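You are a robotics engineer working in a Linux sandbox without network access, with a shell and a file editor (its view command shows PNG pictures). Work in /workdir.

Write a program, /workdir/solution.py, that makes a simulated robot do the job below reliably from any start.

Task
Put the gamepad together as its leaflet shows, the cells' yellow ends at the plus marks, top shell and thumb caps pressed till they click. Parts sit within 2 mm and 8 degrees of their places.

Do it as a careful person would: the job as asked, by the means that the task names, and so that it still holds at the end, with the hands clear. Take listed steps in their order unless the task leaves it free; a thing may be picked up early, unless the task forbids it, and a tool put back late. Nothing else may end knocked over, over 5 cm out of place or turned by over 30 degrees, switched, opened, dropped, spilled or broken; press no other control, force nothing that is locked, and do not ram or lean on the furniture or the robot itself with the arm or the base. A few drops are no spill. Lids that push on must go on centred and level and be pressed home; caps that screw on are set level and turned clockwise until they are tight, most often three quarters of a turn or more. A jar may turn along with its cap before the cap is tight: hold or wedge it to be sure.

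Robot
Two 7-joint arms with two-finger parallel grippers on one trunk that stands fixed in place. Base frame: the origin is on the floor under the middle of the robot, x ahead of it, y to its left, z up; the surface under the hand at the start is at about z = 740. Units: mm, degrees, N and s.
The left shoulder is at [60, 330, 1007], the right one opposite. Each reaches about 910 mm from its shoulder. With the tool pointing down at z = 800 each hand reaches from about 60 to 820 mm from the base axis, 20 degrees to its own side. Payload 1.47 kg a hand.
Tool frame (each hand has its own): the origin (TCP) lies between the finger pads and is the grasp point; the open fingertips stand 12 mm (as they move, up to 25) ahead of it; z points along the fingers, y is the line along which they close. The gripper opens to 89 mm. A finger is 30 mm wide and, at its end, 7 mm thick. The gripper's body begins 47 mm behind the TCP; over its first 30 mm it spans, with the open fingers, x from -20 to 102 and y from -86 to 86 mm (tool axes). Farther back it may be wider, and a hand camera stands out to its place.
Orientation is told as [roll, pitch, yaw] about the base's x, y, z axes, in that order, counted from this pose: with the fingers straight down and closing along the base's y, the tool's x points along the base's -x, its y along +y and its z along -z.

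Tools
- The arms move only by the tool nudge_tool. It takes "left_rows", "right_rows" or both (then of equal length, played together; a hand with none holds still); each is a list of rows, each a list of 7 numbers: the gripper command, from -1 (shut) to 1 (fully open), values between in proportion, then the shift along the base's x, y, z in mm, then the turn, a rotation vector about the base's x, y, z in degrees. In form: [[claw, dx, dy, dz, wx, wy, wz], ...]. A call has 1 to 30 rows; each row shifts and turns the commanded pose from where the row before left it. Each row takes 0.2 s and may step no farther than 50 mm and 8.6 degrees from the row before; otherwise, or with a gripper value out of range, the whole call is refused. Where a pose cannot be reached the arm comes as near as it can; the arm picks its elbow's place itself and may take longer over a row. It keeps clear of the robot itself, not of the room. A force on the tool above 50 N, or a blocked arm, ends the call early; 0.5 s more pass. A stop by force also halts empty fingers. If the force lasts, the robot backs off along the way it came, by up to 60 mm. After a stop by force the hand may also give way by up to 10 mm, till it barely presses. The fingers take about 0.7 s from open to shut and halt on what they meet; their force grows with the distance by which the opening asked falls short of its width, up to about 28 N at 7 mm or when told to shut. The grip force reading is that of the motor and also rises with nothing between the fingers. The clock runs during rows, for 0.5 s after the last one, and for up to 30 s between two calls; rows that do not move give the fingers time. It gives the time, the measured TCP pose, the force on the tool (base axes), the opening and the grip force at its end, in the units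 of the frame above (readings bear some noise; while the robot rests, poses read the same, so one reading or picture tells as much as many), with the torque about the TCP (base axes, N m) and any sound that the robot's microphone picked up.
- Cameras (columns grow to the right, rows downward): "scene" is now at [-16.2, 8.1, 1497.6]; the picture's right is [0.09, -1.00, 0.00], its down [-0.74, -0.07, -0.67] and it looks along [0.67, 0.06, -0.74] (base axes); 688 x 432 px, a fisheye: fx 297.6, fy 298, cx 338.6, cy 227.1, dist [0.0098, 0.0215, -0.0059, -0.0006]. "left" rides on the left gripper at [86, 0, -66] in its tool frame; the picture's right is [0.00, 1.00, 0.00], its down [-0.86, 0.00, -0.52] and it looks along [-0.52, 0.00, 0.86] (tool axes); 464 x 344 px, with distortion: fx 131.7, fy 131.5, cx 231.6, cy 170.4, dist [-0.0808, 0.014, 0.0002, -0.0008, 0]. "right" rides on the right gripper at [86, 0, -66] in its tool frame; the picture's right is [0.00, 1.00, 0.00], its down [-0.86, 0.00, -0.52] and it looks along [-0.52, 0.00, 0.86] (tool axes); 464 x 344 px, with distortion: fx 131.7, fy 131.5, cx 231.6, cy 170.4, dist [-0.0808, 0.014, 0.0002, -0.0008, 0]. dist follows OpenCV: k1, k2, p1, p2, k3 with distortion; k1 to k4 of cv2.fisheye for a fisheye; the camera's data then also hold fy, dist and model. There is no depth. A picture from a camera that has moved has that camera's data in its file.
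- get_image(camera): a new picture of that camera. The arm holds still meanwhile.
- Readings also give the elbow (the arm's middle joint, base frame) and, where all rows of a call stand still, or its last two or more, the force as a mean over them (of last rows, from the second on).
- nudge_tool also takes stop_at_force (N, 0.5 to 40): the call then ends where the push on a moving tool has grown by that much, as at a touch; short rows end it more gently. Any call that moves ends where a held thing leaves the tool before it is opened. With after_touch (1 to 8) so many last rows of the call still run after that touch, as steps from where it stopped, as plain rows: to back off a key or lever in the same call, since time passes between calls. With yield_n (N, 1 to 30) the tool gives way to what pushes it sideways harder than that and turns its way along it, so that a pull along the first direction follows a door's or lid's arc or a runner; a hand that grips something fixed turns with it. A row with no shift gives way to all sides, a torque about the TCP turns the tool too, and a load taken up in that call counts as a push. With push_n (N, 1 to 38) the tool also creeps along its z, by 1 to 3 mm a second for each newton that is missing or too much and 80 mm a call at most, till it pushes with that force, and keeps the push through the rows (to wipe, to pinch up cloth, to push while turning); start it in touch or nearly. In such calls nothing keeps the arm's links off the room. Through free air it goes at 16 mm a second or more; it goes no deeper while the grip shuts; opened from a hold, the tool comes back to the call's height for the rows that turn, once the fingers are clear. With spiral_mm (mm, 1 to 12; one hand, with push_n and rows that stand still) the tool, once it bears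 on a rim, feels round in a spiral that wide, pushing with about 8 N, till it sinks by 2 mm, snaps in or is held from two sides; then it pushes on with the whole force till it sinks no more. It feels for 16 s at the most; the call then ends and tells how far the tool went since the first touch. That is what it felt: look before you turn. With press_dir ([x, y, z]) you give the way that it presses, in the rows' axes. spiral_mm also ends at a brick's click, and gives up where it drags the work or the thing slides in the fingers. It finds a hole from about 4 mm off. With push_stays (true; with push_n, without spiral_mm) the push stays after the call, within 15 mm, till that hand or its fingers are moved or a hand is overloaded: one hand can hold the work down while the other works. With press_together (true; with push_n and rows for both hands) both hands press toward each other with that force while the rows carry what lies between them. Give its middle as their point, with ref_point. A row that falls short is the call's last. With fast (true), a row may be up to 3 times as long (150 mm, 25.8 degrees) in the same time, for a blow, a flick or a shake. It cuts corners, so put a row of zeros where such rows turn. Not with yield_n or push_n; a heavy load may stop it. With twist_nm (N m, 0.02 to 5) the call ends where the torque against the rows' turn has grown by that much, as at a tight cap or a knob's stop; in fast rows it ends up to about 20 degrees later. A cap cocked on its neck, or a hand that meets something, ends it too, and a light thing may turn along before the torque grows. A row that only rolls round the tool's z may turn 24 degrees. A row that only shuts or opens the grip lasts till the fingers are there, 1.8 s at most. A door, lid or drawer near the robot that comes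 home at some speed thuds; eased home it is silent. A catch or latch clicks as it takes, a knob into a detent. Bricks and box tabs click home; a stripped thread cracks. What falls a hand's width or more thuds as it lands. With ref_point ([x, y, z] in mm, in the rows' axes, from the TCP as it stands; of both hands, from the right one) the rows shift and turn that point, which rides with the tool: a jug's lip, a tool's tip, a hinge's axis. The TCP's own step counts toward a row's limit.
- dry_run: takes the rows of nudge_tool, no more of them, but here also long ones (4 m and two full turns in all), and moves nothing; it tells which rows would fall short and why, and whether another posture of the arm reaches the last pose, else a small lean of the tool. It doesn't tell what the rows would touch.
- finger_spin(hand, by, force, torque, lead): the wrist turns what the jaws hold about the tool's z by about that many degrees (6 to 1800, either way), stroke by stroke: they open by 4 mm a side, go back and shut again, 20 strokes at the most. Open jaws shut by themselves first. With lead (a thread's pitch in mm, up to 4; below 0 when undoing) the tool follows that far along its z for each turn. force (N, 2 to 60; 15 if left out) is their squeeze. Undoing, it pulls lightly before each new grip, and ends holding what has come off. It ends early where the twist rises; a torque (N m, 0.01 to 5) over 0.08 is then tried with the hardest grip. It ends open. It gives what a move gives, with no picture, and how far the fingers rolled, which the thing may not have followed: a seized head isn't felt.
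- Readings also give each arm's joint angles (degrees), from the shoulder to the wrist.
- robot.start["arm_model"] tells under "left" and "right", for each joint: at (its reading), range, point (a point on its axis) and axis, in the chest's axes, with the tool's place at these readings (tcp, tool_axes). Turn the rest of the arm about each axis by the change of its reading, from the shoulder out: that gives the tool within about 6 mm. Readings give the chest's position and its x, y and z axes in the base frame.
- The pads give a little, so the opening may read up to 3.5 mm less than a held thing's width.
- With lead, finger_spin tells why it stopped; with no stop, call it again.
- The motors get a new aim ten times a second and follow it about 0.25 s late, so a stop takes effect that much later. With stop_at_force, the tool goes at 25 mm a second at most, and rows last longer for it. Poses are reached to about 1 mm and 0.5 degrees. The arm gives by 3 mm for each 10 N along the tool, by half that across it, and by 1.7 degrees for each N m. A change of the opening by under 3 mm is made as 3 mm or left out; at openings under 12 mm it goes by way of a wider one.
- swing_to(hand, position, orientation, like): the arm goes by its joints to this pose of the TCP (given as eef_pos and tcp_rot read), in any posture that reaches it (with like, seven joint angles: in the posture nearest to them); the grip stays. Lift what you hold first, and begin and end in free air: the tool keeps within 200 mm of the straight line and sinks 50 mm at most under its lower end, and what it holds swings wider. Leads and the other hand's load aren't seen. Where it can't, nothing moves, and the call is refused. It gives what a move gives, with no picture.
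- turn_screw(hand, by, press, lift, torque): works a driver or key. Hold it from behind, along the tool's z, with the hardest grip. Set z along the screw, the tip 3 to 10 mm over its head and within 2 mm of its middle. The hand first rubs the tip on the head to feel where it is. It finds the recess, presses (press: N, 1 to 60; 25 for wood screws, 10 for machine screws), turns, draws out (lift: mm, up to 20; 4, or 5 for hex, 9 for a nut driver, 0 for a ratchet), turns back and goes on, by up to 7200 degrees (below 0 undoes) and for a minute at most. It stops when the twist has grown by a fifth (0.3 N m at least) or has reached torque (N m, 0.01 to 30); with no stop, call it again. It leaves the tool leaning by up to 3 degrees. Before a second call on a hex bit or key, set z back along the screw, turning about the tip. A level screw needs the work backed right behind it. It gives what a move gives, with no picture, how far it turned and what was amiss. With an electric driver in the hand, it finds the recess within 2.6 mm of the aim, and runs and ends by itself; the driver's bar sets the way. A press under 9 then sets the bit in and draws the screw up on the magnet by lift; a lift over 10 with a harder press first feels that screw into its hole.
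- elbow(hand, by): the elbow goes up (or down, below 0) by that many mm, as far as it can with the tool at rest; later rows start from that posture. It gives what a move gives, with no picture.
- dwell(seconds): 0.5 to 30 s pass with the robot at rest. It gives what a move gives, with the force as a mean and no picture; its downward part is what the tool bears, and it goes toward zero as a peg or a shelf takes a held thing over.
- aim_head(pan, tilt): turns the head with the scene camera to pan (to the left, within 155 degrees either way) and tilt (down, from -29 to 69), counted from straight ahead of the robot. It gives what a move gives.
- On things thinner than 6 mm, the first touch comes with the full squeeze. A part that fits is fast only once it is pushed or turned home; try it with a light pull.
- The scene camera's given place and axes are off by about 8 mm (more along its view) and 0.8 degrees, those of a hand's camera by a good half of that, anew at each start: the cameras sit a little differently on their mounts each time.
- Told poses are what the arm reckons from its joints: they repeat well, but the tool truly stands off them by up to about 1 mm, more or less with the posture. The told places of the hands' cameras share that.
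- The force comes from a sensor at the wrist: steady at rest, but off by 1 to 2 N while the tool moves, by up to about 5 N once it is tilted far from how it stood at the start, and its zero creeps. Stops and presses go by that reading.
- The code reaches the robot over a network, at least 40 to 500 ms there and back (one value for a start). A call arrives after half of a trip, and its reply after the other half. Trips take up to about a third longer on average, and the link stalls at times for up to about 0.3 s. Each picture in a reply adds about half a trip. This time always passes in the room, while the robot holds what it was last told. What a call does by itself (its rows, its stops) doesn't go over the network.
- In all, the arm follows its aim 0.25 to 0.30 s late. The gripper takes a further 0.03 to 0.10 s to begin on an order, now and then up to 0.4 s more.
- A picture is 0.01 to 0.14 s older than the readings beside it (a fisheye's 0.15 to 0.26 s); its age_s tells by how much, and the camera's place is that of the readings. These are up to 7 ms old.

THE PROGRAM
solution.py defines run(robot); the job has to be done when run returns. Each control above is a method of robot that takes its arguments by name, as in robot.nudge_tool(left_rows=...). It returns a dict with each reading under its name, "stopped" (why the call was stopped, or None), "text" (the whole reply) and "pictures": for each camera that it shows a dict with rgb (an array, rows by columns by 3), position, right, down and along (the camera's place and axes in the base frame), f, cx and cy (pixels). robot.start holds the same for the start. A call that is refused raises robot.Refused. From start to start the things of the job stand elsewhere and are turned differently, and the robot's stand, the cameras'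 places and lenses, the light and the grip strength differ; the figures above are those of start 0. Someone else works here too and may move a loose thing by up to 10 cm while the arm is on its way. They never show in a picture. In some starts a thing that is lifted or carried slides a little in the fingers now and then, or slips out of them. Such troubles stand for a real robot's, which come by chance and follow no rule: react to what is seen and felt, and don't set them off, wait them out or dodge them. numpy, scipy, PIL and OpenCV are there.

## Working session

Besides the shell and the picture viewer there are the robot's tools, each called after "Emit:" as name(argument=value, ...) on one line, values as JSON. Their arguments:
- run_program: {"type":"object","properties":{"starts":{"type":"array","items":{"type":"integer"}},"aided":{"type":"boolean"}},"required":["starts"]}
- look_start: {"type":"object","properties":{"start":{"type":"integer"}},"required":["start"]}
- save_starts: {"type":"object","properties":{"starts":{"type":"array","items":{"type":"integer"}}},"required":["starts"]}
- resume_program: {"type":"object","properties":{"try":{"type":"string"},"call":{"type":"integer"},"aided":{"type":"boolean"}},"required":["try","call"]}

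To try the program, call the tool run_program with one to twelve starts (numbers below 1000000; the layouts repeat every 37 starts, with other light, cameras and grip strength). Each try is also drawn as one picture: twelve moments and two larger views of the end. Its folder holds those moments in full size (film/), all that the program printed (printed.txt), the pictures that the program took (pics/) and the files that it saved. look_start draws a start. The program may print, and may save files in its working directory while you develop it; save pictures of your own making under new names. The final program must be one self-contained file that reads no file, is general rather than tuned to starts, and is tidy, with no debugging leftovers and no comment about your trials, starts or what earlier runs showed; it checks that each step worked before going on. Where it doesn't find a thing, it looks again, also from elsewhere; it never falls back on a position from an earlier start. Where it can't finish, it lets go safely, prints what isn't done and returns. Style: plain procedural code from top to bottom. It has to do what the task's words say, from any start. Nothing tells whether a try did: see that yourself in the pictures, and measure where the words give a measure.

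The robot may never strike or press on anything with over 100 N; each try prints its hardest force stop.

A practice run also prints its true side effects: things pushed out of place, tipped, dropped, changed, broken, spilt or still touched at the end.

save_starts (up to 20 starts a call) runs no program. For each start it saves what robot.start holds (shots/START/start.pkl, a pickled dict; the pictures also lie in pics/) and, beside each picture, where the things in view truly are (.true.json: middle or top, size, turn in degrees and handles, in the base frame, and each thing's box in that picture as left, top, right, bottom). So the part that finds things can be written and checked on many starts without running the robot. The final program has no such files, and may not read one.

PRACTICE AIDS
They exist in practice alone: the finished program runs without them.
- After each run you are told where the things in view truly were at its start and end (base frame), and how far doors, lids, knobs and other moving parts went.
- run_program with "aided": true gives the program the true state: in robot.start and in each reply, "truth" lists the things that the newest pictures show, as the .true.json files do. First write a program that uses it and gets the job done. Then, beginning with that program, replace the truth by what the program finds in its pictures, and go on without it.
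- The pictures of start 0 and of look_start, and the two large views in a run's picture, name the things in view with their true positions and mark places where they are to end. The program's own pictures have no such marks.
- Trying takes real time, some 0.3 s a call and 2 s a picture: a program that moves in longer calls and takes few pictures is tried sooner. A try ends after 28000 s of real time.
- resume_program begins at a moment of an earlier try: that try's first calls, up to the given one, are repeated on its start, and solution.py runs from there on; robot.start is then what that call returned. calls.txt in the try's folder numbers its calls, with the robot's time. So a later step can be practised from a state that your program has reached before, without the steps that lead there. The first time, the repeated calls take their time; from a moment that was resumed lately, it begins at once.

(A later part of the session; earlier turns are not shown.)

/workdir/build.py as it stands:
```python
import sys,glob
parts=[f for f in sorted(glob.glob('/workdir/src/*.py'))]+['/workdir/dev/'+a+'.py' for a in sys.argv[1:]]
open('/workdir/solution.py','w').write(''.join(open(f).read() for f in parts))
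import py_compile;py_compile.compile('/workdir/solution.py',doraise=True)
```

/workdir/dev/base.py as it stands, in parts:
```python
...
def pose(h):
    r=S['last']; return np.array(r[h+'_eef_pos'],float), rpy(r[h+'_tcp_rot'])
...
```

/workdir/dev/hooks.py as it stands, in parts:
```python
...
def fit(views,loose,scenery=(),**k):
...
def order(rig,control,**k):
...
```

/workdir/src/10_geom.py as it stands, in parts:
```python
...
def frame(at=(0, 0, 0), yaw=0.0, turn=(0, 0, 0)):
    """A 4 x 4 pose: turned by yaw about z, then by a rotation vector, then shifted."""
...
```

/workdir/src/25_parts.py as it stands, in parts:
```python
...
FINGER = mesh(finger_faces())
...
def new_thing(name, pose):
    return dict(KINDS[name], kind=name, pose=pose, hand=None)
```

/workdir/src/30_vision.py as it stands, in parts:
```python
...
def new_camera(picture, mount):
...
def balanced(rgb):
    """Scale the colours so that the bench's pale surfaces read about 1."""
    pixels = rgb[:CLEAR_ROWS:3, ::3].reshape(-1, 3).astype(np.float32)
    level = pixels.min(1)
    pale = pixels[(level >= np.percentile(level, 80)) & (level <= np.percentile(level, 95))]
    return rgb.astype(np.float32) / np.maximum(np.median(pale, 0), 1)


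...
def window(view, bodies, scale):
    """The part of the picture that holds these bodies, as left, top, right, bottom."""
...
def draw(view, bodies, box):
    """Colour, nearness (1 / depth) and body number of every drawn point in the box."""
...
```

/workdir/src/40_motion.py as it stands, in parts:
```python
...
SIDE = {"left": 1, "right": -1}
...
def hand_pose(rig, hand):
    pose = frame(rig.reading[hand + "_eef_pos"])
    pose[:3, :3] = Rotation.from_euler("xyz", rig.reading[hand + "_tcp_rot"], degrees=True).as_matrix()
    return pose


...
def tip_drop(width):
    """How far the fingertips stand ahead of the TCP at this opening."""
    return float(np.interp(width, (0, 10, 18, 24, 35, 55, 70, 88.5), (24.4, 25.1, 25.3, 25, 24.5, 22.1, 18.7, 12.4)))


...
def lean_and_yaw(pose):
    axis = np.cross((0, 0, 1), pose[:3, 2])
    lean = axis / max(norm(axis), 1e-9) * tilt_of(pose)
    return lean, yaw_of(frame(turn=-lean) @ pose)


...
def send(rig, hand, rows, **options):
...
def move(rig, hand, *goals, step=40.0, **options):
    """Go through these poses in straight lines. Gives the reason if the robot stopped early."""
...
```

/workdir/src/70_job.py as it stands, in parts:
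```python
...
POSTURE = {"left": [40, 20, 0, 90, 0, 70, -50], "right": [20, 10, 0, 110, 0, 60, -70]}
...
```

```bash
cd /workdir && grep -E '^(STEP|CAL|FAIL|  )' runs/009_start2/printed.txt | cut -c1-210 | grep -v 'stopped: stopped in row .* the force on the tool changed'
```

```text
   fit001 0.81 0.8s lower shell [530.60 -20.85 748.00 | -0.32 -0.28 -90.05] d[ 0.8  0.6  0.   0.3 -0.3 -0.1] fixture [530.92 -20.98 748.00 | -0.16 -0.33 -89.96] d[ 1.   0.9 -0.   0.3 -0.2  0. ]
   touch True 0.9429283310502115 [0.1, -0.1, 0.5]
   fit002 0.77 4.0s lower shell [530.48 -20.80 748.94 | -0.36 -0.49 -90.01] d[-0.  -0.1 -0.   0.2 -0.   0. ] fixture [530.73 -20.85 748.94 | -0.22 0.20 -89.95] d[-0.1 -0.2  0.  -0.5 -0.1  0. ]
CAL left 0.7650889039039612 [1.21 -0.96 3.66 | -0.44 0.38 0.00]
STEP speaker call 21 t 40.3 real 52
   fit003 0.83 0.0s speaker [590.07 193.20 744.94 | 0.00 0.00 -78.00] d[ 0.8 -0.1  0.   0.   0.   0. ]
   fit004 0.79 0.0s speaker [590.09 193.08 745.02 | 0.00 0.00 -78.00] d[ 0.1 -0.   0.1  0.   0.   0. ]
   at grasp [0.23 -1.08 0.48 | 0.10 -0.10 0.00] [-0.2, 0.1, 0.0]
   gripped 17.2 [0.13 -1.05 0.68 | -0.40 -0.00 0.00] [0.0, 0.4, 0.2]
   fit005 0.77 0.2s lower shell [530.25 -21.21 748.85 | -0.33 -0.27 -89.96] d[ 0.4 -0.2 -0.1 -0.2  0.   0.1]
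   fit006 0.49 0.1s speaker [1.96 0.59 -28.64 | 1.02 -1.27 90.00] d[-0.7 -0.1  0.5 -1.3 -0.6 -0. ]
   placed False drop 3.6 [0.43 0.11 3.67 | -0.01 0.16 -0.04] [0.0, 0.0, 0.1] 17.2
   fit007 0.82 0.3s lower shell [530.01 -21.15 749.10 | -0.33 -0.27 -90.18] d[-0.1 -0.2  0.2  0.  -0.  -0.2]
   fit008 0.69 0.2s speaker [531.30 -20.94 752.67 | -0.33 2.26 -90.02] d[-0.4 -0.2  0.8 -2.7 -0.  -0. ]
   RESULT [-0.20 -0.40 0.56 | -2.53 -0.01 0.17]
STEP left motor call 49 t 82.9 real 100
   fit009 0.33 0.0s motor [617.87 226.77 744.94 | 0.00 0.00 -77.06] d[-0.8  0.   0.   0.   0.   0.9]
   fit010 0.21 0.1s motor [618.05 226.49 743.97 | 0.00 0.00 -76.76] d[ 0.3  0.1 -1.   0.   0.   0.3]
   at grasp [0.12 0.02 -0.07 | -0.10 -0.20 -0.04] [0.0, 0.1, 0.3]
   gripped 19.9 [0.42 -0.05 0.03 | 0.00 0.30 -0.04] [-0.2, 0.4, 0.5]
   fit011 0.8 0.2s lower shell [530.03 -20.53 748.81 | -0.23 -0.17 -90.33] d[-0.6  0.  -0.3 -0.1  0.1 -0.1]
   fit012 0.28 0.1s motor [-0.14 0.20 -31.67 | 0.93 -1.00 -178.96] d[-0.1 -0.2  0.1 -0.9  0.7  1. ]
   placed False drop 3.7 [0.05 0.34 3.85 | 0.21 -0.02 0.08] [0.0, 0.1, 0.1] 19.9
   fit013 0.8 0.4s lower shell [530.10 -21.32 748.91 | 0.11 -0.35 -90.06] d[0.8 0.1 0.1 0.2 0.3 0.3]
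   fit014 0.58 0.2s motor [502.74 35.93 750.18 | -1.03 4.37 -92.76] d[ 1.3 -0.6 -1.5 -4.3 -0.9 -2.5]
   RESULT [0.28 -0.97 -1.68 | -4.72 -1.15 -2.70]
STEP right motor call 77 t 122.7 real 148
   fit015 0.37 0.0s motor [629.15 175.95 744.94 | 0.00 0.00 -76.83] d[0.3 1.1 0.  0.  0.  1.2]
   fit016 0.21 0.1s motor [629.27 175.57 743.73 | 0.00 0.00 -77.11] d[ 0.4  0.  -1.2  0.   0.  -0.3]
   at grasp [-0.49 0.39 -0.53 | -0.10 0.10 -0.09] [0.0, 0.1, 0.3]
   gripped 19.9 [-0.28 0.45 -0.13 | 0.20 -0.00 -0.09] [-0.1, -0.2, 0.3]
   fit017 0.72 0.2s lower shell [530.39 -21.12 748.89 | 0.11 -0.32 -90.04] d[-0.2  0.3 -0.  -0.  -0.   0. ]
   fit018 0.43 0.1s motor [0.81 -0.48 -31.13 | 0.30 0.05 -179.72] d[-0.5 -0.1  0.4 -0.5 -0.   0.2]
   placed False drop 3.8 [-0.89 -0.09 5.55 | 0.32 0.26 0.12] [-0.6, -0.3, 3.1] 19.9
   fit019 0.74 0.3s lower shell [530.17 -20.54 748.33 | 0.17 -0.36 -89.98] d[-0.6 -0.2 -0.6  0.   0.1  0.1]
   fit020 0.64 0.3s motor [503.19 -75.66 753.34 | -4.81 7.78 -90.23] d[-4.  -0.5 -0.  -7.8 -4.7 -0.3]
   RESULT [-2.40 -0.51 2.34 | -8.13 -4.97 -0.24]
STEP left cell call 105 t 161.7 real 195
   fit021 0.84 0.0s cell [556.64 187.03 744.94 | 0.00 0.00 -78.18] d[ 0.1  0.6  0.   0.   0.  -0.2]
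   fit022 0.65 0.0s cell [556.65 186.94 744.49 | 0.00 0.00 -78.23] d[ 0.1 -0.  -0.5  0.   0.  -0. ]
   at grasp [-0.03 0.06 0.20 | 0.20 0.00 0.13] [0.2, -0.1, 0.3]
   gripped 10.5 [-0.52 -0.35 1.60 | 0.10 0.10 0.03] [-0.3, -0.4, 3.5]
   fit023 0.66 0.2s lower shell [530.08 -21.19 749.33 | -0.09 -0.20 -90.26] d[ 0.7 -0.1  1.  -0.2 -0.3 -0.3]
   fit024 0.26 0.1s cell [0.32 -0.21 -30.00 | 0.19 -2.02 -179.42] d[ 0.3  0.5 -0.7 -0.3  1.9  0.6]
   placed False drop 2.0 [0.06 -0.82 1.34 | 0.30 -0.11 -0.25] [0.0, 0.2, 0.2] 10.5
   fit025 0.72 0.4s lower shell [530.18 -21.07 748.98 | -0.01 -0.25 -90.07] d[-0.1  0.1 -0.3  0.   0.1  0.2]
   fit026 0.68 0.3s cell [554.26 5.90 752.04 | -0.63 -1.21 -89.91] d[-0.  -1.2  0.4  1.3 -0.6  0.6]
   RESULT [-0.00 -0.53 -0.04 | 0.96 -0.62 0.16]
STEP right cell call 133 t 201.0 real 242
   fit027 0.83 0.1s cell [517.75 178.27 744.94 | 0.00 0.00 -77.91] d[-0.1  0.8  0.   0.   0.   0.1]
   fit028 0.63 0.0s cell [517.79 178.26 744.82 | 0.00 0.00 -78.05] d[ 0.   0.  -0.1  0.   0.  -0.1]
   at grasp [0.14 0.47 0.47 | -0.00 0.30 0.05] [0.2, 0.0, 0.2]
   gripped 10.5 [-0.36 0.07 1.07 | -0.00 0.30 0.05] [0.6, -0.4, 1.8]
   fit029 0.7 0.1s lower shell [530.10 -20.97 748.44 | -0.02 -0.25 -90.35] d[-0.1 -0.1 -0.5  0.  -0.  -0.3]
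   fit030 0.26 0.1s cell [0.31 -0.23 -29.34 | 0.40 -2.00 -179.47] d[ 0.2  0.2 -0.6 -0.4  1.7  0.6]
   placed False drop 2.7 [-0.30 -0.06 2.60 | -0.25 -0.41 -0.21] [0.0, 0.0, 0.3] 10.5
   fit031 0.71 0.3s lower shell [530.21 -20.82 748.85 | -0.12 -0.12 -90.24] d[-0.2  0.1  0.4 -0.1 -0.1  0.1]
   fit032 0.71 0.2s cell [554.81 -47.95 751.70 | -1.67 -1.92 -91.23] d[-0.2  0.1  0.3  1.4 -2.  -0.7]
   RESULT [0.03 0.12 -0.26 | 1.81 -1.54 -0.99]
STEP board call 161 t 239.5 real 291
   fit033 0.72 0.1s board [711.99 175.98 752.94 | 0.00 0.00 -89.99] d[ 0. -0.  0.  0.  0.  0.]
   fit034 0.73 0.1s board [712.04 176.00 752.77 | 0.00 0.00 -89.98] d[-0.   0.  -0.2  0.   0.   0. ]
   at grasp [-0.00 0.54 -0.43 | -0.00 0.10 0.08] [0.0, 0.4, 0.2]
   gripped 49.1 [0.40 0.44 0.07 | -0.10 0.10 -0.02] [0.3, 0.1, 0.2]
   fit035 0.64 0.2s lower shell [529.83 -20.73 748.18 | -0.10 -0.14 -90.16] d[-0.1 -0.4 -0.7  0.   0.   0.1]
   fit036 0.7 0.2s board [0.29 -0.05 -18.75 | 1.89 -0.65 179.97] d[-0.7 -0.4  0.6 -1.8  0.6 -0.1]
   placed False drop 3.1 [0.24 -0.33 3.44 | -0.18 -0.16 0.24] [0.2, 0.1, -0.1] 49.1
   fit037 0.66 0.4s lower shell [530.70 -21.47 749.15 | -0.26 -0.16 -90.02] d[ 0.7  0.9  1.   0.  -0.2  0.1]
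   fit038 0.72 0.3s board [546.51 -20.99 763.34 | -0.33 1.48 -90.13] d[ 0.6  0.8  0.1 -1.8 -0.4 -0.2]
   RESULT [-0.43 0.25 -0.55 | -1.64 -0.07 -0.10]
   fit039 0.59 2.3s lower shell [529.81 -20.88 749.14 | 0.80 0.16 -90.56] d[-0.6 -0.9 -0.  -0.3  1.1 -0.5] fixture [530.76 -19.69 748.93 | -0.06 -1.64 -89.82] d[-1.2  0.  -0.   1.8  0.2  0.1]
   touch True 0.1820084761503722 [-0.2, -0.3, 0.5]
   fit040 0.49 3.8s lower shell [530.06 -20.79 749.32 | 1.50 1.01 -90.45] d[-0.1  0.2 -0.  -0.8  0.7  0.1] fixture [530.64 -19.63 749.11 | -0.12 -2.48 -89.90] d[-0.1 -0.1  0.   0.8 -0.1 -0.1]
CAL right 0.4885631263256073 [-0.08 7.35 5.28 | 1.10 0.26 0.50]
STEP left stick call 203 t 311.1 real 376
   fit041 0.7 0.0s stick module [644.20 -174.42 745.12 | 0.00 0.00 -85.63] d[ 0.3 -0.8  0.   0.   0.  -0.6]
   fit042 0.77 0.1s stick module [644.43 -174.62 747.83 | 0.00 0.00 -85.73] d[ 0.2  0.2  2.7  0.   0.  -0.1]
   at grasp [-0.79 0.39 -0.78 | 0.40 0.00 0.13] [-0.2, 0.1, 0.3]
   gripped 16.0 [-0.49 0.36 0.32 | 0.40 0.00 0.13] [-0.4, 1.1, 1.8]
   fit043 0.74 0.2s board [546.11 -19.80 764.89 | -0.22 1.41 -89.70] d[-1.2 -0.4  1.4  0.1  0.1  0.4]
   fit044 0.44 0.1s stick module [0.47 -2.55 -30.39 | -1.07 -0.44 0.63] d[-0.  -0.6  0.7 -0.7 -0.4  0.8]
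   placed True drop -0.7 [-0.12 0.04 0.93 | 0.34 0.09 -0.06] [-0.3, -0.1, 0.8] 16.0
   fit045 0.76 0.2s board [545.91 -19.97 764.83 | 0.04 1.38 -89.87] d[ 0.2 -0.2 -0.1  0.   0.3 -0.2]
   fit046 0.74 0.4s stick module [536.29 -0.73 767.79 | 1.14 -7.38 -87.07] d[ 0.   1.3 -1.1  8.5  1.   2.7]
   RESULT [-0.27 1.61 0.51 | 8.76 1.08 2.81]
STEP right stick call 231 t 353.8 real 428
   fit047 0.72 0.0s stick module [648.54 -228.39 745.12 | 0.00 0.00 -85.45] d[ 0.3 -0.5  0.   0.   0.  -0.4]
   fit048 0.75 0.1s stick module [648.71 -228.56 747.97 | 0.00 0.00 -85.05] d[0.2 0.1 2.8 0.  0.  0.4]
   at grasp [-0.57 -0.30 -0.02 | -0.10 0.20 0.05] [-0.4, -0.3, 0.5]
   gripped 16.0 [-0.67 -0.30 0.38 | -0.10 0.20 0.05] [-0.4, -0.1, 1.1]
   fit049 0.79 0.2s board [545.80 -20.69 765.08 | 0.24 1.26 -89.72] d[ 0.7 -0.1  0.2  0.1  0.2  0.2]
   fit050 0.48 0.2s stick module [0.63 -2.10 -31.15 | 0.14 -0.09 1.65] d[-0.1 -1.1 -0.   0.   0.1  1.7]
   placed True drop -0.7 [-0.39 0.31 4.47 | 0.00 -0.30 0.16] [-0.5, -0.3, 1.0] 16.0
   fit051 0.72 0.5s board [546.71 -19.47 765.93 | 0.75 1.13 -90.18] d[-1.2  0.9  0.9  0.1  0.5 -0.5]
   fit052 0.73 0.4s stick module [537.48 -38.37 769.27 | 0.68 -8.04 -86.82] d[-1.2  2.4 -3.3  9.3  0.4  2.7]
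   RESULT [-0.12 2.01 1.20 | 9.17 -0.04 3.42]
STEP direction pad call 259 t 392.3 real 478
   fit053 0.87 0.1s direction pad [522.50 -184.24 745.12 | 0.00 0.00 -85.34] d[ 0.2 -0.5  0.   0.   0.  -0.3]
   fit054 0.87 0.1s direction pad [522.63 -184.32 747.22 | 0.00 0.00 -85.72] d[ 0.1  0.1  2.1  0.   0.  -0.4]
   at grasp [-0.22 -0.01 0.01 | 0.40 0.30 0.02] [-0.4, -0.1, 0.7]
   gripped 22.5 [-0.32 -0.00 0.11 | 0.50 0.30 0.02] [-0.3, 0.0, 0.8]
   fit055 0.66 0.2s board [546.33 -18.03 765.70 | 0.68 1.10 -90.32] d[-1.4 -0.4 -0.3  0.  -0.1 -0.1]
   fit056 0.37 0.1s direction pad [0.63 -0.19 -32.40 | 0.28 -1.48 0.58] d[ 0.1  0.1 -0.2  0.8 -1.2  0.6]
   placed False drop -0.7 [0.63 -0.19 -0.70 | -0.11 -0.05 0.33] [-0.3, -0.3, 0.6] 22.5
   fit057 0.68 0.3s board [546.72 -18.72 765.00 | 0.61 1.13 -89.63] d[ 0.7  0.4 -0.7 -0.  -0.1  0.7]
   fit058 0.79 0.4s direction pad [553.78 29.73 766.95 | -0.34 3.49 -89.75] d[ 0.5 -0.6 -1.4 -2.3 -1.   0.2]
   RESULT [0.57 -0.67 -0.63 | -2.37 -0.94 -0.15]
STEP menu strip call 287 t 431.9 real 532
   fit059 0.82 0.0s menu strip [584.67 -205.85 745.12 | 0.00 0.00 -85.25] d[-0.2 -0.3  0.   0.   0.  -0.2]
   fit060 0.79 0.1s menu strip [584.73 -206.06 747.70 | 0.00 0.00 -85.40] d[ 0.2  0.   2.6  0.   0.  -0.2]
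   at grasp [0.71 -0.39 0.78 | 0.00 0.00 -0.00] [-0.6, 0.0, 0.6]
   gripped 6.1 [0.71 -0.29 0.78 | 0.00 0.00 -0.00] [-0.7, 0.1, 0.6]
   fit061 0.74 0.2s board [546.77 -18.61 764.93 | 0.58 1.13 -89.56] d[-0.1  0.1 -0.1 -0.  -0.   0.1]
   fit062 0.11 0.2s menu strip [-0.62 0.74 -32.40 | 0.12 0.04 -1.26] d[ 0.1  0.4  0.2  0.1  0.  -1.3]
   placed False drop -0.7 [0.12 -0.52 0.58 | 0.34 -0.48 -0.10] [-0.7, -0.2, 3.4] 6.1
   fit063 0.68 0.4s board [545.94 -18.71 765.11 | 0.78 1.16 -89.76] d[ 0.1 -0.8  0.2 -0.   0.2 -0.2]
   fit064 0.6 0.3s menu strip [562.60 -18.43 767.33 | -1.78 -0.20 -89.06] d[-0.5  0.2 -0.8  1.  -1.9  0.6]
   RESULT [-0.25 0.72 0.35 | 1.35 -2.56 0.69]
STEP button pad call 315 t 471.6 real 592
   fit065 0.43 0.1s button pad [527.04 -238.07 745.12 | 0.00 0.00 -85.34] d[ 0.1  0.   0.   0.   0.  -0.3]
   fit066 0.42 0.1s button pad [527.01 -238.03 746.76 | 0.00 0.00 -85.56] d[-0.  -0.   1.6  0.   0.  -0.2]
   at grasp [-0.47 -0.42 -0.16 | 0.40 -0.20 0.16] [-0.8, 0.1, 0.9]
   gripped 18.9 [-0.61 -0.41 0.24 | 0.40 -0.10 0.16] [-0.8, 0.2, 2.0]
   fit067 0.6 0.3s board [545.84 -18.26 765.09 | 0.77 1.21 -89.55] d[-0.4 -0.1 -0.  -0.  -0.   0.2]
   fit068 0.27 0.1s button pad [0.81 -0.43 -33.36 | 0.27 -0.65 46.14] d[-0.2 -0.6  0.1 -0.1 -1.   1.3]
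   placed False drop -0.7 [0.56 -0.27 0.61 | -0.04 -0.13 0.20] [-1.3, -0.3, 2.9] 18.9
   fit069 0.59 0.4s board [545.66 -18.43 765.25 | 0.67 1.32 -89.40] d[ 0.2 -0.2  0.2 -0.1 -0.1  0.2]
   fit070 0.6 0.6s button pad [554.33 -67.56 767.86 | -1.03 -1.41 -89.90] d[ 0.1  0.7  0.1  2.7 -1.8 -0.6]
   RESULT [0.18 0.08 1.18 | 2.71 -1.73 -0.51]
STEP top shell call 343 t 511.5 real 653
   fit071 0.82 0.1s top shell [673.77 -7.43 741.12 | 0.00 0.00 -101.77] d[-1.7  0.4  0.   0.   0.   0.2]
   fit072 0.82 0.3s top shell [673.37 -7.28 743.88 | 0.00 0.00 -101.72] d[-0.1 -0.4  2.8  0.   0.   0.1]
   at grasp [-0.05 0.65 0.22 | -0.00 -0.40 -0.08] [-0.6, 0.1, 0.7]
   gripped 56.5 [-0.08 0.74 1.12 | -0.00 -0.40 -0.08] [-0.9, 0.2, 2.3]
   fit073 0.77 0.5s lower shell [531.18 -20.60 749.37 | 1.48 1.01 -90.89] d[-0.2  1.1  0.1 -0.  -0.  -0.4]
   fit074 0.77 0.4s top shell [2.23 -15.54 -32.18 | 0.74 0.48 -0.50] d[ 2.4  0.2 -2.8  0.7  0.1 -0.6]
   placed True drop -0.7 [-0.14 0.00 5.81 | 0.06 -0.19 0.18] [-1.0, 0.2, 2.3] 59.2
   fit075 0.66 0.8s lower shell [531.12 -18.89 749.72 | 1.43 1.02 -88.01] d[-1.7 -0.1  0.3 -0.  -0.1  2.9]
   fit076 0.8 0.8s top shell [533.65 -20.70 768.23 | 0.27 -4.48 -90.01] d[-0.4  2.   0.6  5.4 -1.   0.7]
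   RESULT [1.43 2.14 6.79 | 5.46 -1.34 -1.94]
  touch [547.80 -20.30 811.30 | 0.10 -0.30 -89.90]
STEP left cap call 375 t 563.7 real 749
   fit077 0.84 0.0s thumb cap [708.29 -170.09 745.12 | 0.00 0.00 -85.00] d[ 0.  -0.7  0.   0.   0.   0. ]
   fit078 0.8 0.0s thumb cap [708.30 -170.21 746.52 | 0.00 0.00 -85.00] d[ 0.1 -0.   1.4  0.   0.   0. ]
   at grasp [0.00 0.10 0.28 | -0.10 0.20 0.00] [-0.7, 0.1, 0.9]
   gripped 18.1 [0.42 0.27 0.18 | -0.10 -0.10 -0.00] [-0.6, 0.1, 0.8]
   fit079 0.74 0.3s top shell [528.77 -19.83 763.87 | 1.24 0.85 -89.46] d[ 0.5 -2.6  2.3  0.2 -0.2 -1.4]
   fit080 0.3 0.1s thumb cap [-0.49 0.73 -31.99 | 0.43 -1.07 0.00] d[-0.   0.9  0.5  0.3 -1.2  0. ]
   placed True drop -0.7 [-0.45 0.09 7.12 | 0.27 0.28 0.09] [-0.8, 0.1, 1.2] 18.1
   pushed [-1.61 1.92 6.61 | 0.87 0.38 0.09]
   fit081 0.83 0.6s top shell [530.37 -18.99 764.76 | 0.87 0.03 -89.38] d[-0.8  1.6  0.9  0.8 -0.4  0.1]
   fit082 0.64 0.6s thumb cap [533.63 -4.25 784.21 | 10.50 -4.65 -89.60] d[ 4.8 -2.3 -5.2  4.7  8.8 -0.1]
   RESULT [4.00 -1.08 1.22 | 4.77 9.59 -0.18]
STEP right cap call 404 t 605.7 real 811
   fit083 0.85 0.0s thumb cap [712.29 -222.45 745.12 | 0.00 0.00 -85.00] d[ 0.4 -0.7  0.   0.   0.   0. ]
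   fit084 0.8 0.0s thumb cap [712.24 -222.48 745.50 | 0.00 0.00 -85.00] d[ 0.  -0.1  0.4  0.   0.   0. ]
   at grasp [-0.14 0.47 -0.00 | 0.20 -0.00 -0.00] [-0.6, 0.1, 0.5]
   gripped 18.1 [-0.14 0.47 -0.00 | 0.20 -0.00 -0.10] [-0.7, 0.2, 0.5]
   fit085 0.79 0.3s top shell [530.34 -19.01 765.17 | 0.91 -0.32 -89.45] d[ 0.  -0.   0.4  0.3  0.  -0.1]
   fit086 0.36 0.2s thumb cap [0.36 -0.30 -30.96 | -1.07 0.45 0.09] d[ 0.2  0.3  1.3 -0.9  0.5 -0. ]
   placed True drop -0.7 [-0.50 0.11 7.14 | 0.00 -0.26 -0.15] [-0.9, 0.1, 1.4] 18.1
   call 428 TEXT heard: snap
   pushed [-1.73 1.35 -0.20 | 0.20 -0.26 -0.15]
   fit087 0.8 0.4s top shell [530.22 -19.27 765.32 | 0.60 -0.44 -89.47] d[ 0.3 -0.1  0.2  0.1 -0.3 -0. ]
   fit088 0.77 0.5s thumb cap [535.61 -36.01 784.09 | 0.17 -1.57 -89.59] d[-0.7 -0.7  0.6  1.  -0.5  0. ]
   RESULT [-2.41 0.89 0.91 | 1.13 -0.44 -0.11]
```

View /workdir/runs/009_start2/film.png

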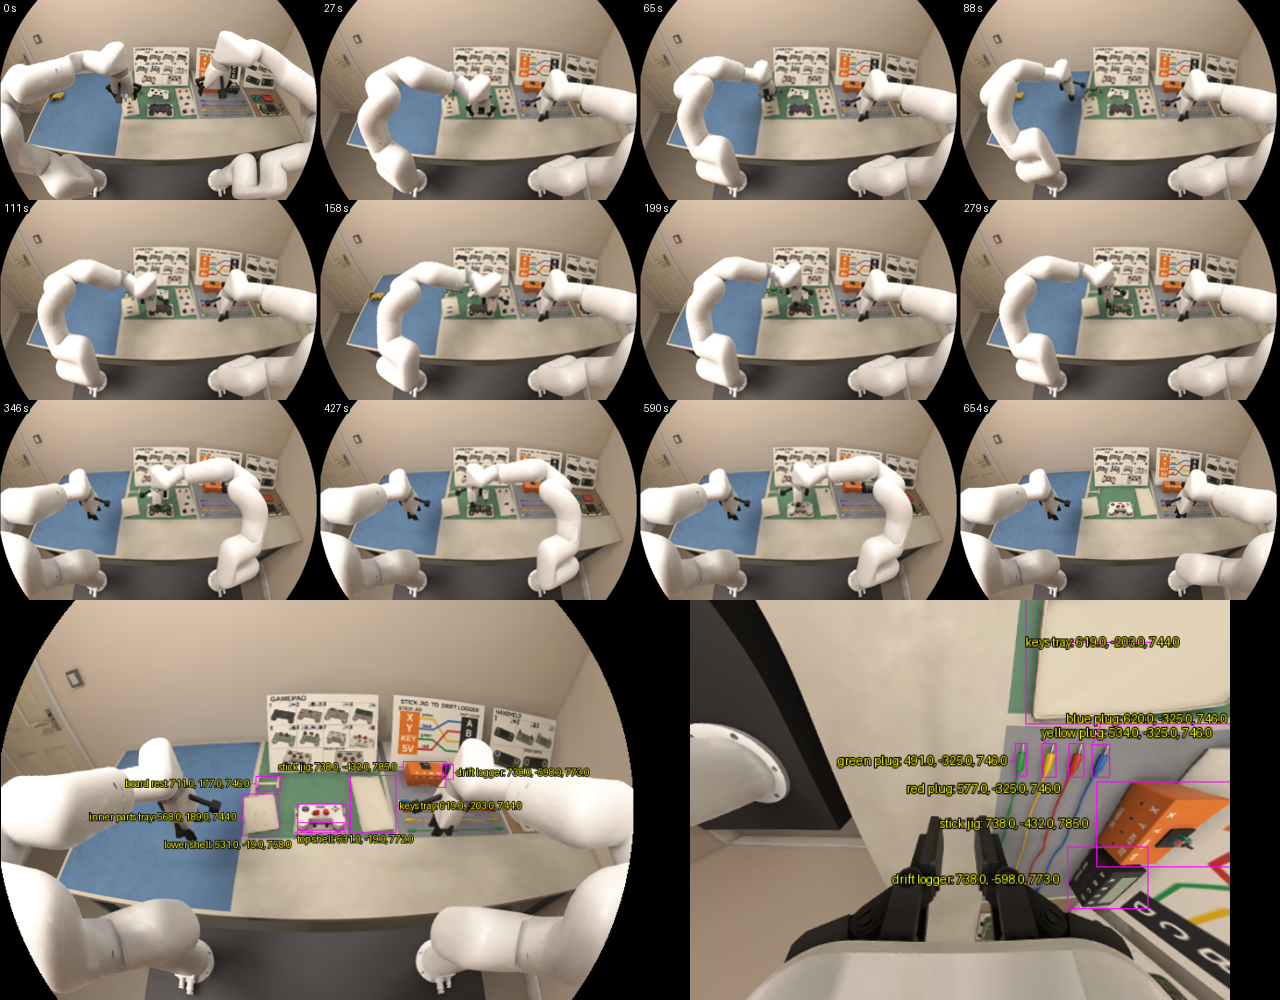

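```bash
cd /workdir && grep -n -E 'heard|^right_eef_pos|^right_mean|^STEP (top|left cap|right cap)|touch|stopped: ' runs/009_start2/printed.txt | tail -22 | cut -c1-200; cat > dev/lib.py <<'E'
import sys,glob,os,pickle,time
for _f in sorted(glob.glob('/workdir/src/*.py')): exec(compile(open(_f).read(),_f,'exec'))
np.set_printoptions(precision=2, suppress=True, linewidth=200)
def load(f): return pickle.load(open(f,'rb'))
def P(pose): return f"[{pose[0,3]:.2f} {pose[1,3]:.2f} {pose[2,3]:.2f} | {lean_and_yaw(pose)[0][0]:.2f} {lean_and_yaw(pose)[0][1]:.2f} {lean_and_yaw(pose)[1]:.2f}]"
_C={}
def mkview(v,cams=None):
    h=v['hand'];w=v['width']
    if h not in _C: _C[h]=new_camera(v['pic'],v['mount'])
    cam=dict(_C[h],mount=v['mount'].copy()) if cams is None else cams.setdefault(h,dict(_C[h],mount=v['mount'].copy()))
    return dict(hand=h,image=balanced(v['pic']['rgb']),tool=v['tool'],camera=cam,fingers=fingers_at(h,w),width=w,pic=v['pic'])
def fingers_at(h,w): return [dict(mesh=FINGER,hand=h,pose=frame(yaw=y)@frame((0,w/2,-tip_drop(w)))) for y in(0,180)]
def mkthing(b): return dict(new_thing(b['kind'],b['pose'].copy()),hand=b['hand'])
def loadfit(f):
    r=load(f);cams={}
    return [mkview(v,cams) for v in r['views']],[(mkthing(b),s) for b,s in r['loose']],[mkthing(b) for b in r['scenery'] if b['kind']],r['k'],r['truth']
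def overlay(view,bodies,n=1):
    box=window(view,bodies[:n],1)
    if box is None: return []
    col,near,own=draw(view,bodies+view['fingers'],box)
    im=cv2.resize(view['image'][box[1]:box[3],box[0]:box[2]],None,fx=3,fy=3,interpolation=cv2.INTER_CUBIC)
    g=lambda x:(255*np.clip(x/1.25,0,1)**.65).astype('u1')[...,::-1].copy()
    e=np.zeros(own.shape,bool);e[:,1:]|=np.abs(col[:,1:,1]-col[:,:-1,1])>.03;e[1:]|=np.abs(col[1:,:,1]-col[:-1,:,1])>.03
    a=g(im);b=a.copy();b[e]=(b[e]*.4+np.array([255,0,255])*.6)
    return [a[::-1,::-1],b[::-1,::-1]]
def tile(ims,nc,w,h):
    T=[]
    for im in ims:
        s=min(w/im.shape[1],h/im.shape[0]);im=cv2.resize(im,None,fx=s,fy=s,interpolation=cv2.INTER_AREA if s<1 else cv2.INTER_CUBIC)
        t=np.zeros((h,w,3),'u1');t[:im.shape[0],:im.shape[1]]=im[:h,:w];T.append(t)
    while len(T)%nc:T.append(T[0]*0)
    return np.vstack([np.hstack(T[i:i+nc]) for i in range(0,len(T),nc)])
E
cat > dev/vf.py <<'E'
# usage: vf.py run ncols size fit numbers...   (re-runs the fits and shows picture + overlay)
from lib import *
run=glob.glob(f'/workdir/runs/{sys.argv[1]}*')[0];nc=int(sys.argv[2]);sz=int(sys.argv[3]);ims=[]
for n in sys.argv[4:]:
    V,L,S,k,tr=loadfit(f'{run}/fit{int(n):03d}.pkl')
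    a=fit(V,L,S,**k);print(n,np.round(a,2),[(b['kind'],P(b['pose'])) for b,_ in L])
    for v in V[-2:]:
        o=overlay(v,[b for b,_ in L]+S,len(L))
        if o:
            o[0]=cv2.putText(o[0].copy(),n,(2,12),0,.45,(0,0,255),1);ims+=o
cv2.imwrite('/workdir/dev/a.png',tile(ims,nc,sz,sz))
E
cd dev && export OMP_NUM_THREADS=1 OPENBLAS_NUM_THREADS=1 && python3 vf.py 009 6 260 6 12 24 44 56 62 68 80 36
```

```text
2:   call 20 stopped: stopped in row 8 (left hand): the force on the tool changed by as much as was asked; the commanded pose now li
3:   touch True 0.9429283310502115 [0.1, -0.1, 0.5]
73:   call 202 stopped: stopped in row 10 (right hand): the force on the tool changed by as much as was asked; the commanded pose now 
74:   touch True 0.1820084761503722 [-0.2, -0.3, 0.5]
84:   call 226 stopped: stopped in row 8 (right hand): the force on the tool changed by as much as was asked; the commanded pose now l
96:   call 254 stopped: stopped in row 4 (right hand): the force on the tool changed by as much as was asked; the commanded pose now l
134:STEP top shell call 343 t 511.5 real 653
141:   call 366 stopped: stopped in row 7 (right hand): the force on the tool changed by as much as was asked; the commanded pose now l
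146:  touch [547.80 -20.30 811.30 | 0.10 -0.30 -89.90]
157:right_eef_pos: [548.7, -17.7, 809.7]
160:right_mean force: [-9.29, -4.52, 25.81]
170:STEP left cap call 375 t 563.7 real 749
177:   call 398 stopped: stopped in row 10 (right hand): the force on the tool changed by as much as was asked; the commanded pose now 
189:right_eef_pos: [535.4, -1.6, 820.8]
192:right_mean force: [-3.46, -3.4, 15.34]
206:STEP right cap call 404 t 605.7 real 811
213:   call 427 stopped: stopped in row 8 (right hand): the force on the tool changed by as much as was asked; the commanded pose now l
215:   call 428 TEXT heard: snap
226:right_eef_pos: [535.8, -36.4, 813.7]
229:right_mean force: [-3.65, -1.99, 12.96]
239:heard: snap
6 0.49 [('speaker', '[1.96 0.59 -28.64 | 1.02 -1.27 90.00]')]
12 0.28 [('motor', '[-0.14 0.20 -31.67 | 0.93 -1.00 -178.96]')]
24 0.26 [('cell', '[0.32 -0.21 -30.00 | 0.19 -2.02 -179.42]')]
44 0.44 [('stick module', '[0.47 -2.55 -30.39 | -1.07 -0.44 0.63]')]
56 0.37 [('direction pad', '[0.63 -0.19 -32.40 | 0.28 -1.48 0.58]')]
62 0.11 [('menu strip', '[-0.62 0.74 -32.40 | 0.12 0.04 -1.26]')]
68 0.27 [('button pad', '[0.81 -0.43 -33.36 | 0.27 -0.65 46.14]')]
80 0.3 [('thumb cap', '[-0.49 0.73 -31.99 | 0.43 -1.07 0.00]')]
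36 0.7 [('board', '[0.29 -0.05 -18.75 | 1.89 -0.65 179.97]')]
```

View /workdir/dev/a.png

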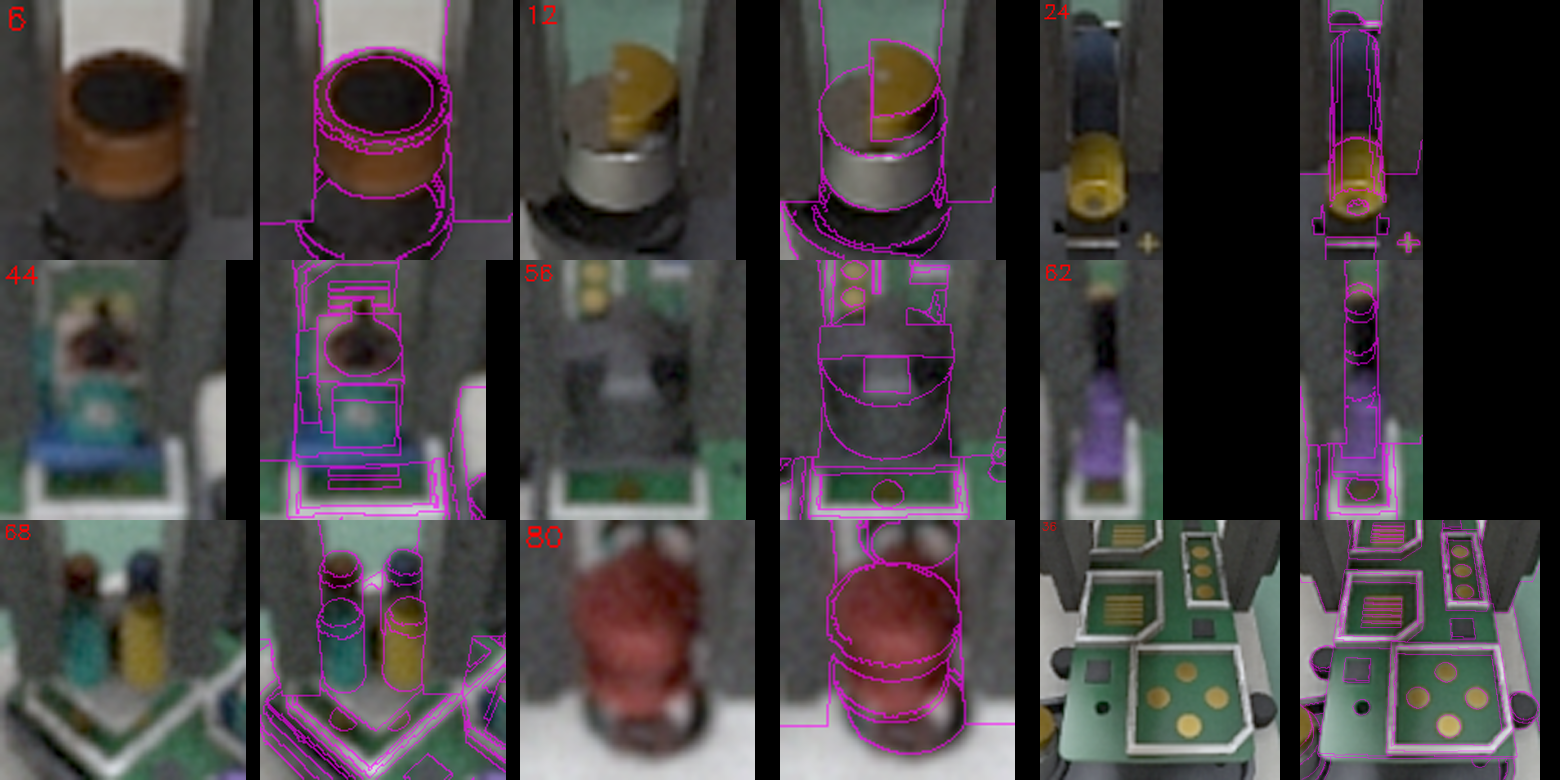

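```bash
cd /workdir && cat > dev/exp1.py <<'E'
from types import SimpleNamespace
def run(robot):
    rig=SimpleNamespace(robot=robot,reading=robot.start,claw={'left':-.5,'right':-.5},camera={},things={})
    h='right'
    order(rig,'swing_to',hand=h,position=[520,200*SIDE[h],920],orientation=[0,0,90*SIDE[h]],like=POSTURE[h])
    order(rig,'swing_to',hand='left',position=[400,340,920],orientation=[0,0,90],like=POSTURE['left'])
    move(rig,h,frame((560,-30,850),-90));move(rig,h,frame((560,-30,830),-90))
    cmd=hand_pose(rig,h)[:3,3].copy()
    def go(tag,rows,n,**k):
        out=[]
        for i in range(n):
            send(rig,h,[[*r,0,0,0] for r in rows],**k);cmd[:]+=np.sum(rows,0);p=hand_pose(rig,h)
            out.append('(%.1f %.1f %.1f|%.1f %.1f %.1f)'%(*(p[:3,3]-cmd),*lean_and_yaw(p)[0][:2],lean_and_yaw(p)[1]+90))
        print(tag,round(rig.reading['time_s']),' '.join(out))
    go('still',[[0,0,0]],3)
    go('down1',[[0,0,-1]],8)
    go('up1',[[0,0,1]],8)
    go('down5',[[0,0,-1]]*5,3)
    go('x+',[[.3,0,0]],8)
    go('x-',[[-.3,0,0]],8)
    go('y+',[[0,.3,0]],8)
    go('y-',[[0,-.3,0]],8)
    go('updown',[[0,0,4],[0,0,-2],[0,0,-2]],3)
    go('x+updown',[[.3,0,4],[0,0,-2],[0,0,-2]],5)
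    go('y+updown',[[0,.3,4],[0,0,-2],[0,0,-2]],5)
    go('down5',[[0,0,-1]]*5,2)
    go('wiggle',[[2,2,4],[-3,-3,0],[1,1,0],[0,0,-2],[0,0,-2]],3)
    go('down5f',[[0,0,-1]]*5,2,stop_at_force=4)
    print(_time.time()-_T0,rig.reading['time_s'])
E
python3 build.py hooks exp1; python3 -c "
import numpy as np;print(np.load('dev/mL.npy'),np.load('dev/mR.npy'))"
```

```text
[ 0.42055449 -1.9208865   3.68943118 -0.52994321  0.46367745  0.05871571] [0.64349234 3.50460667 8.14486636 0.21408014 0.16858777 0.49041859]
```

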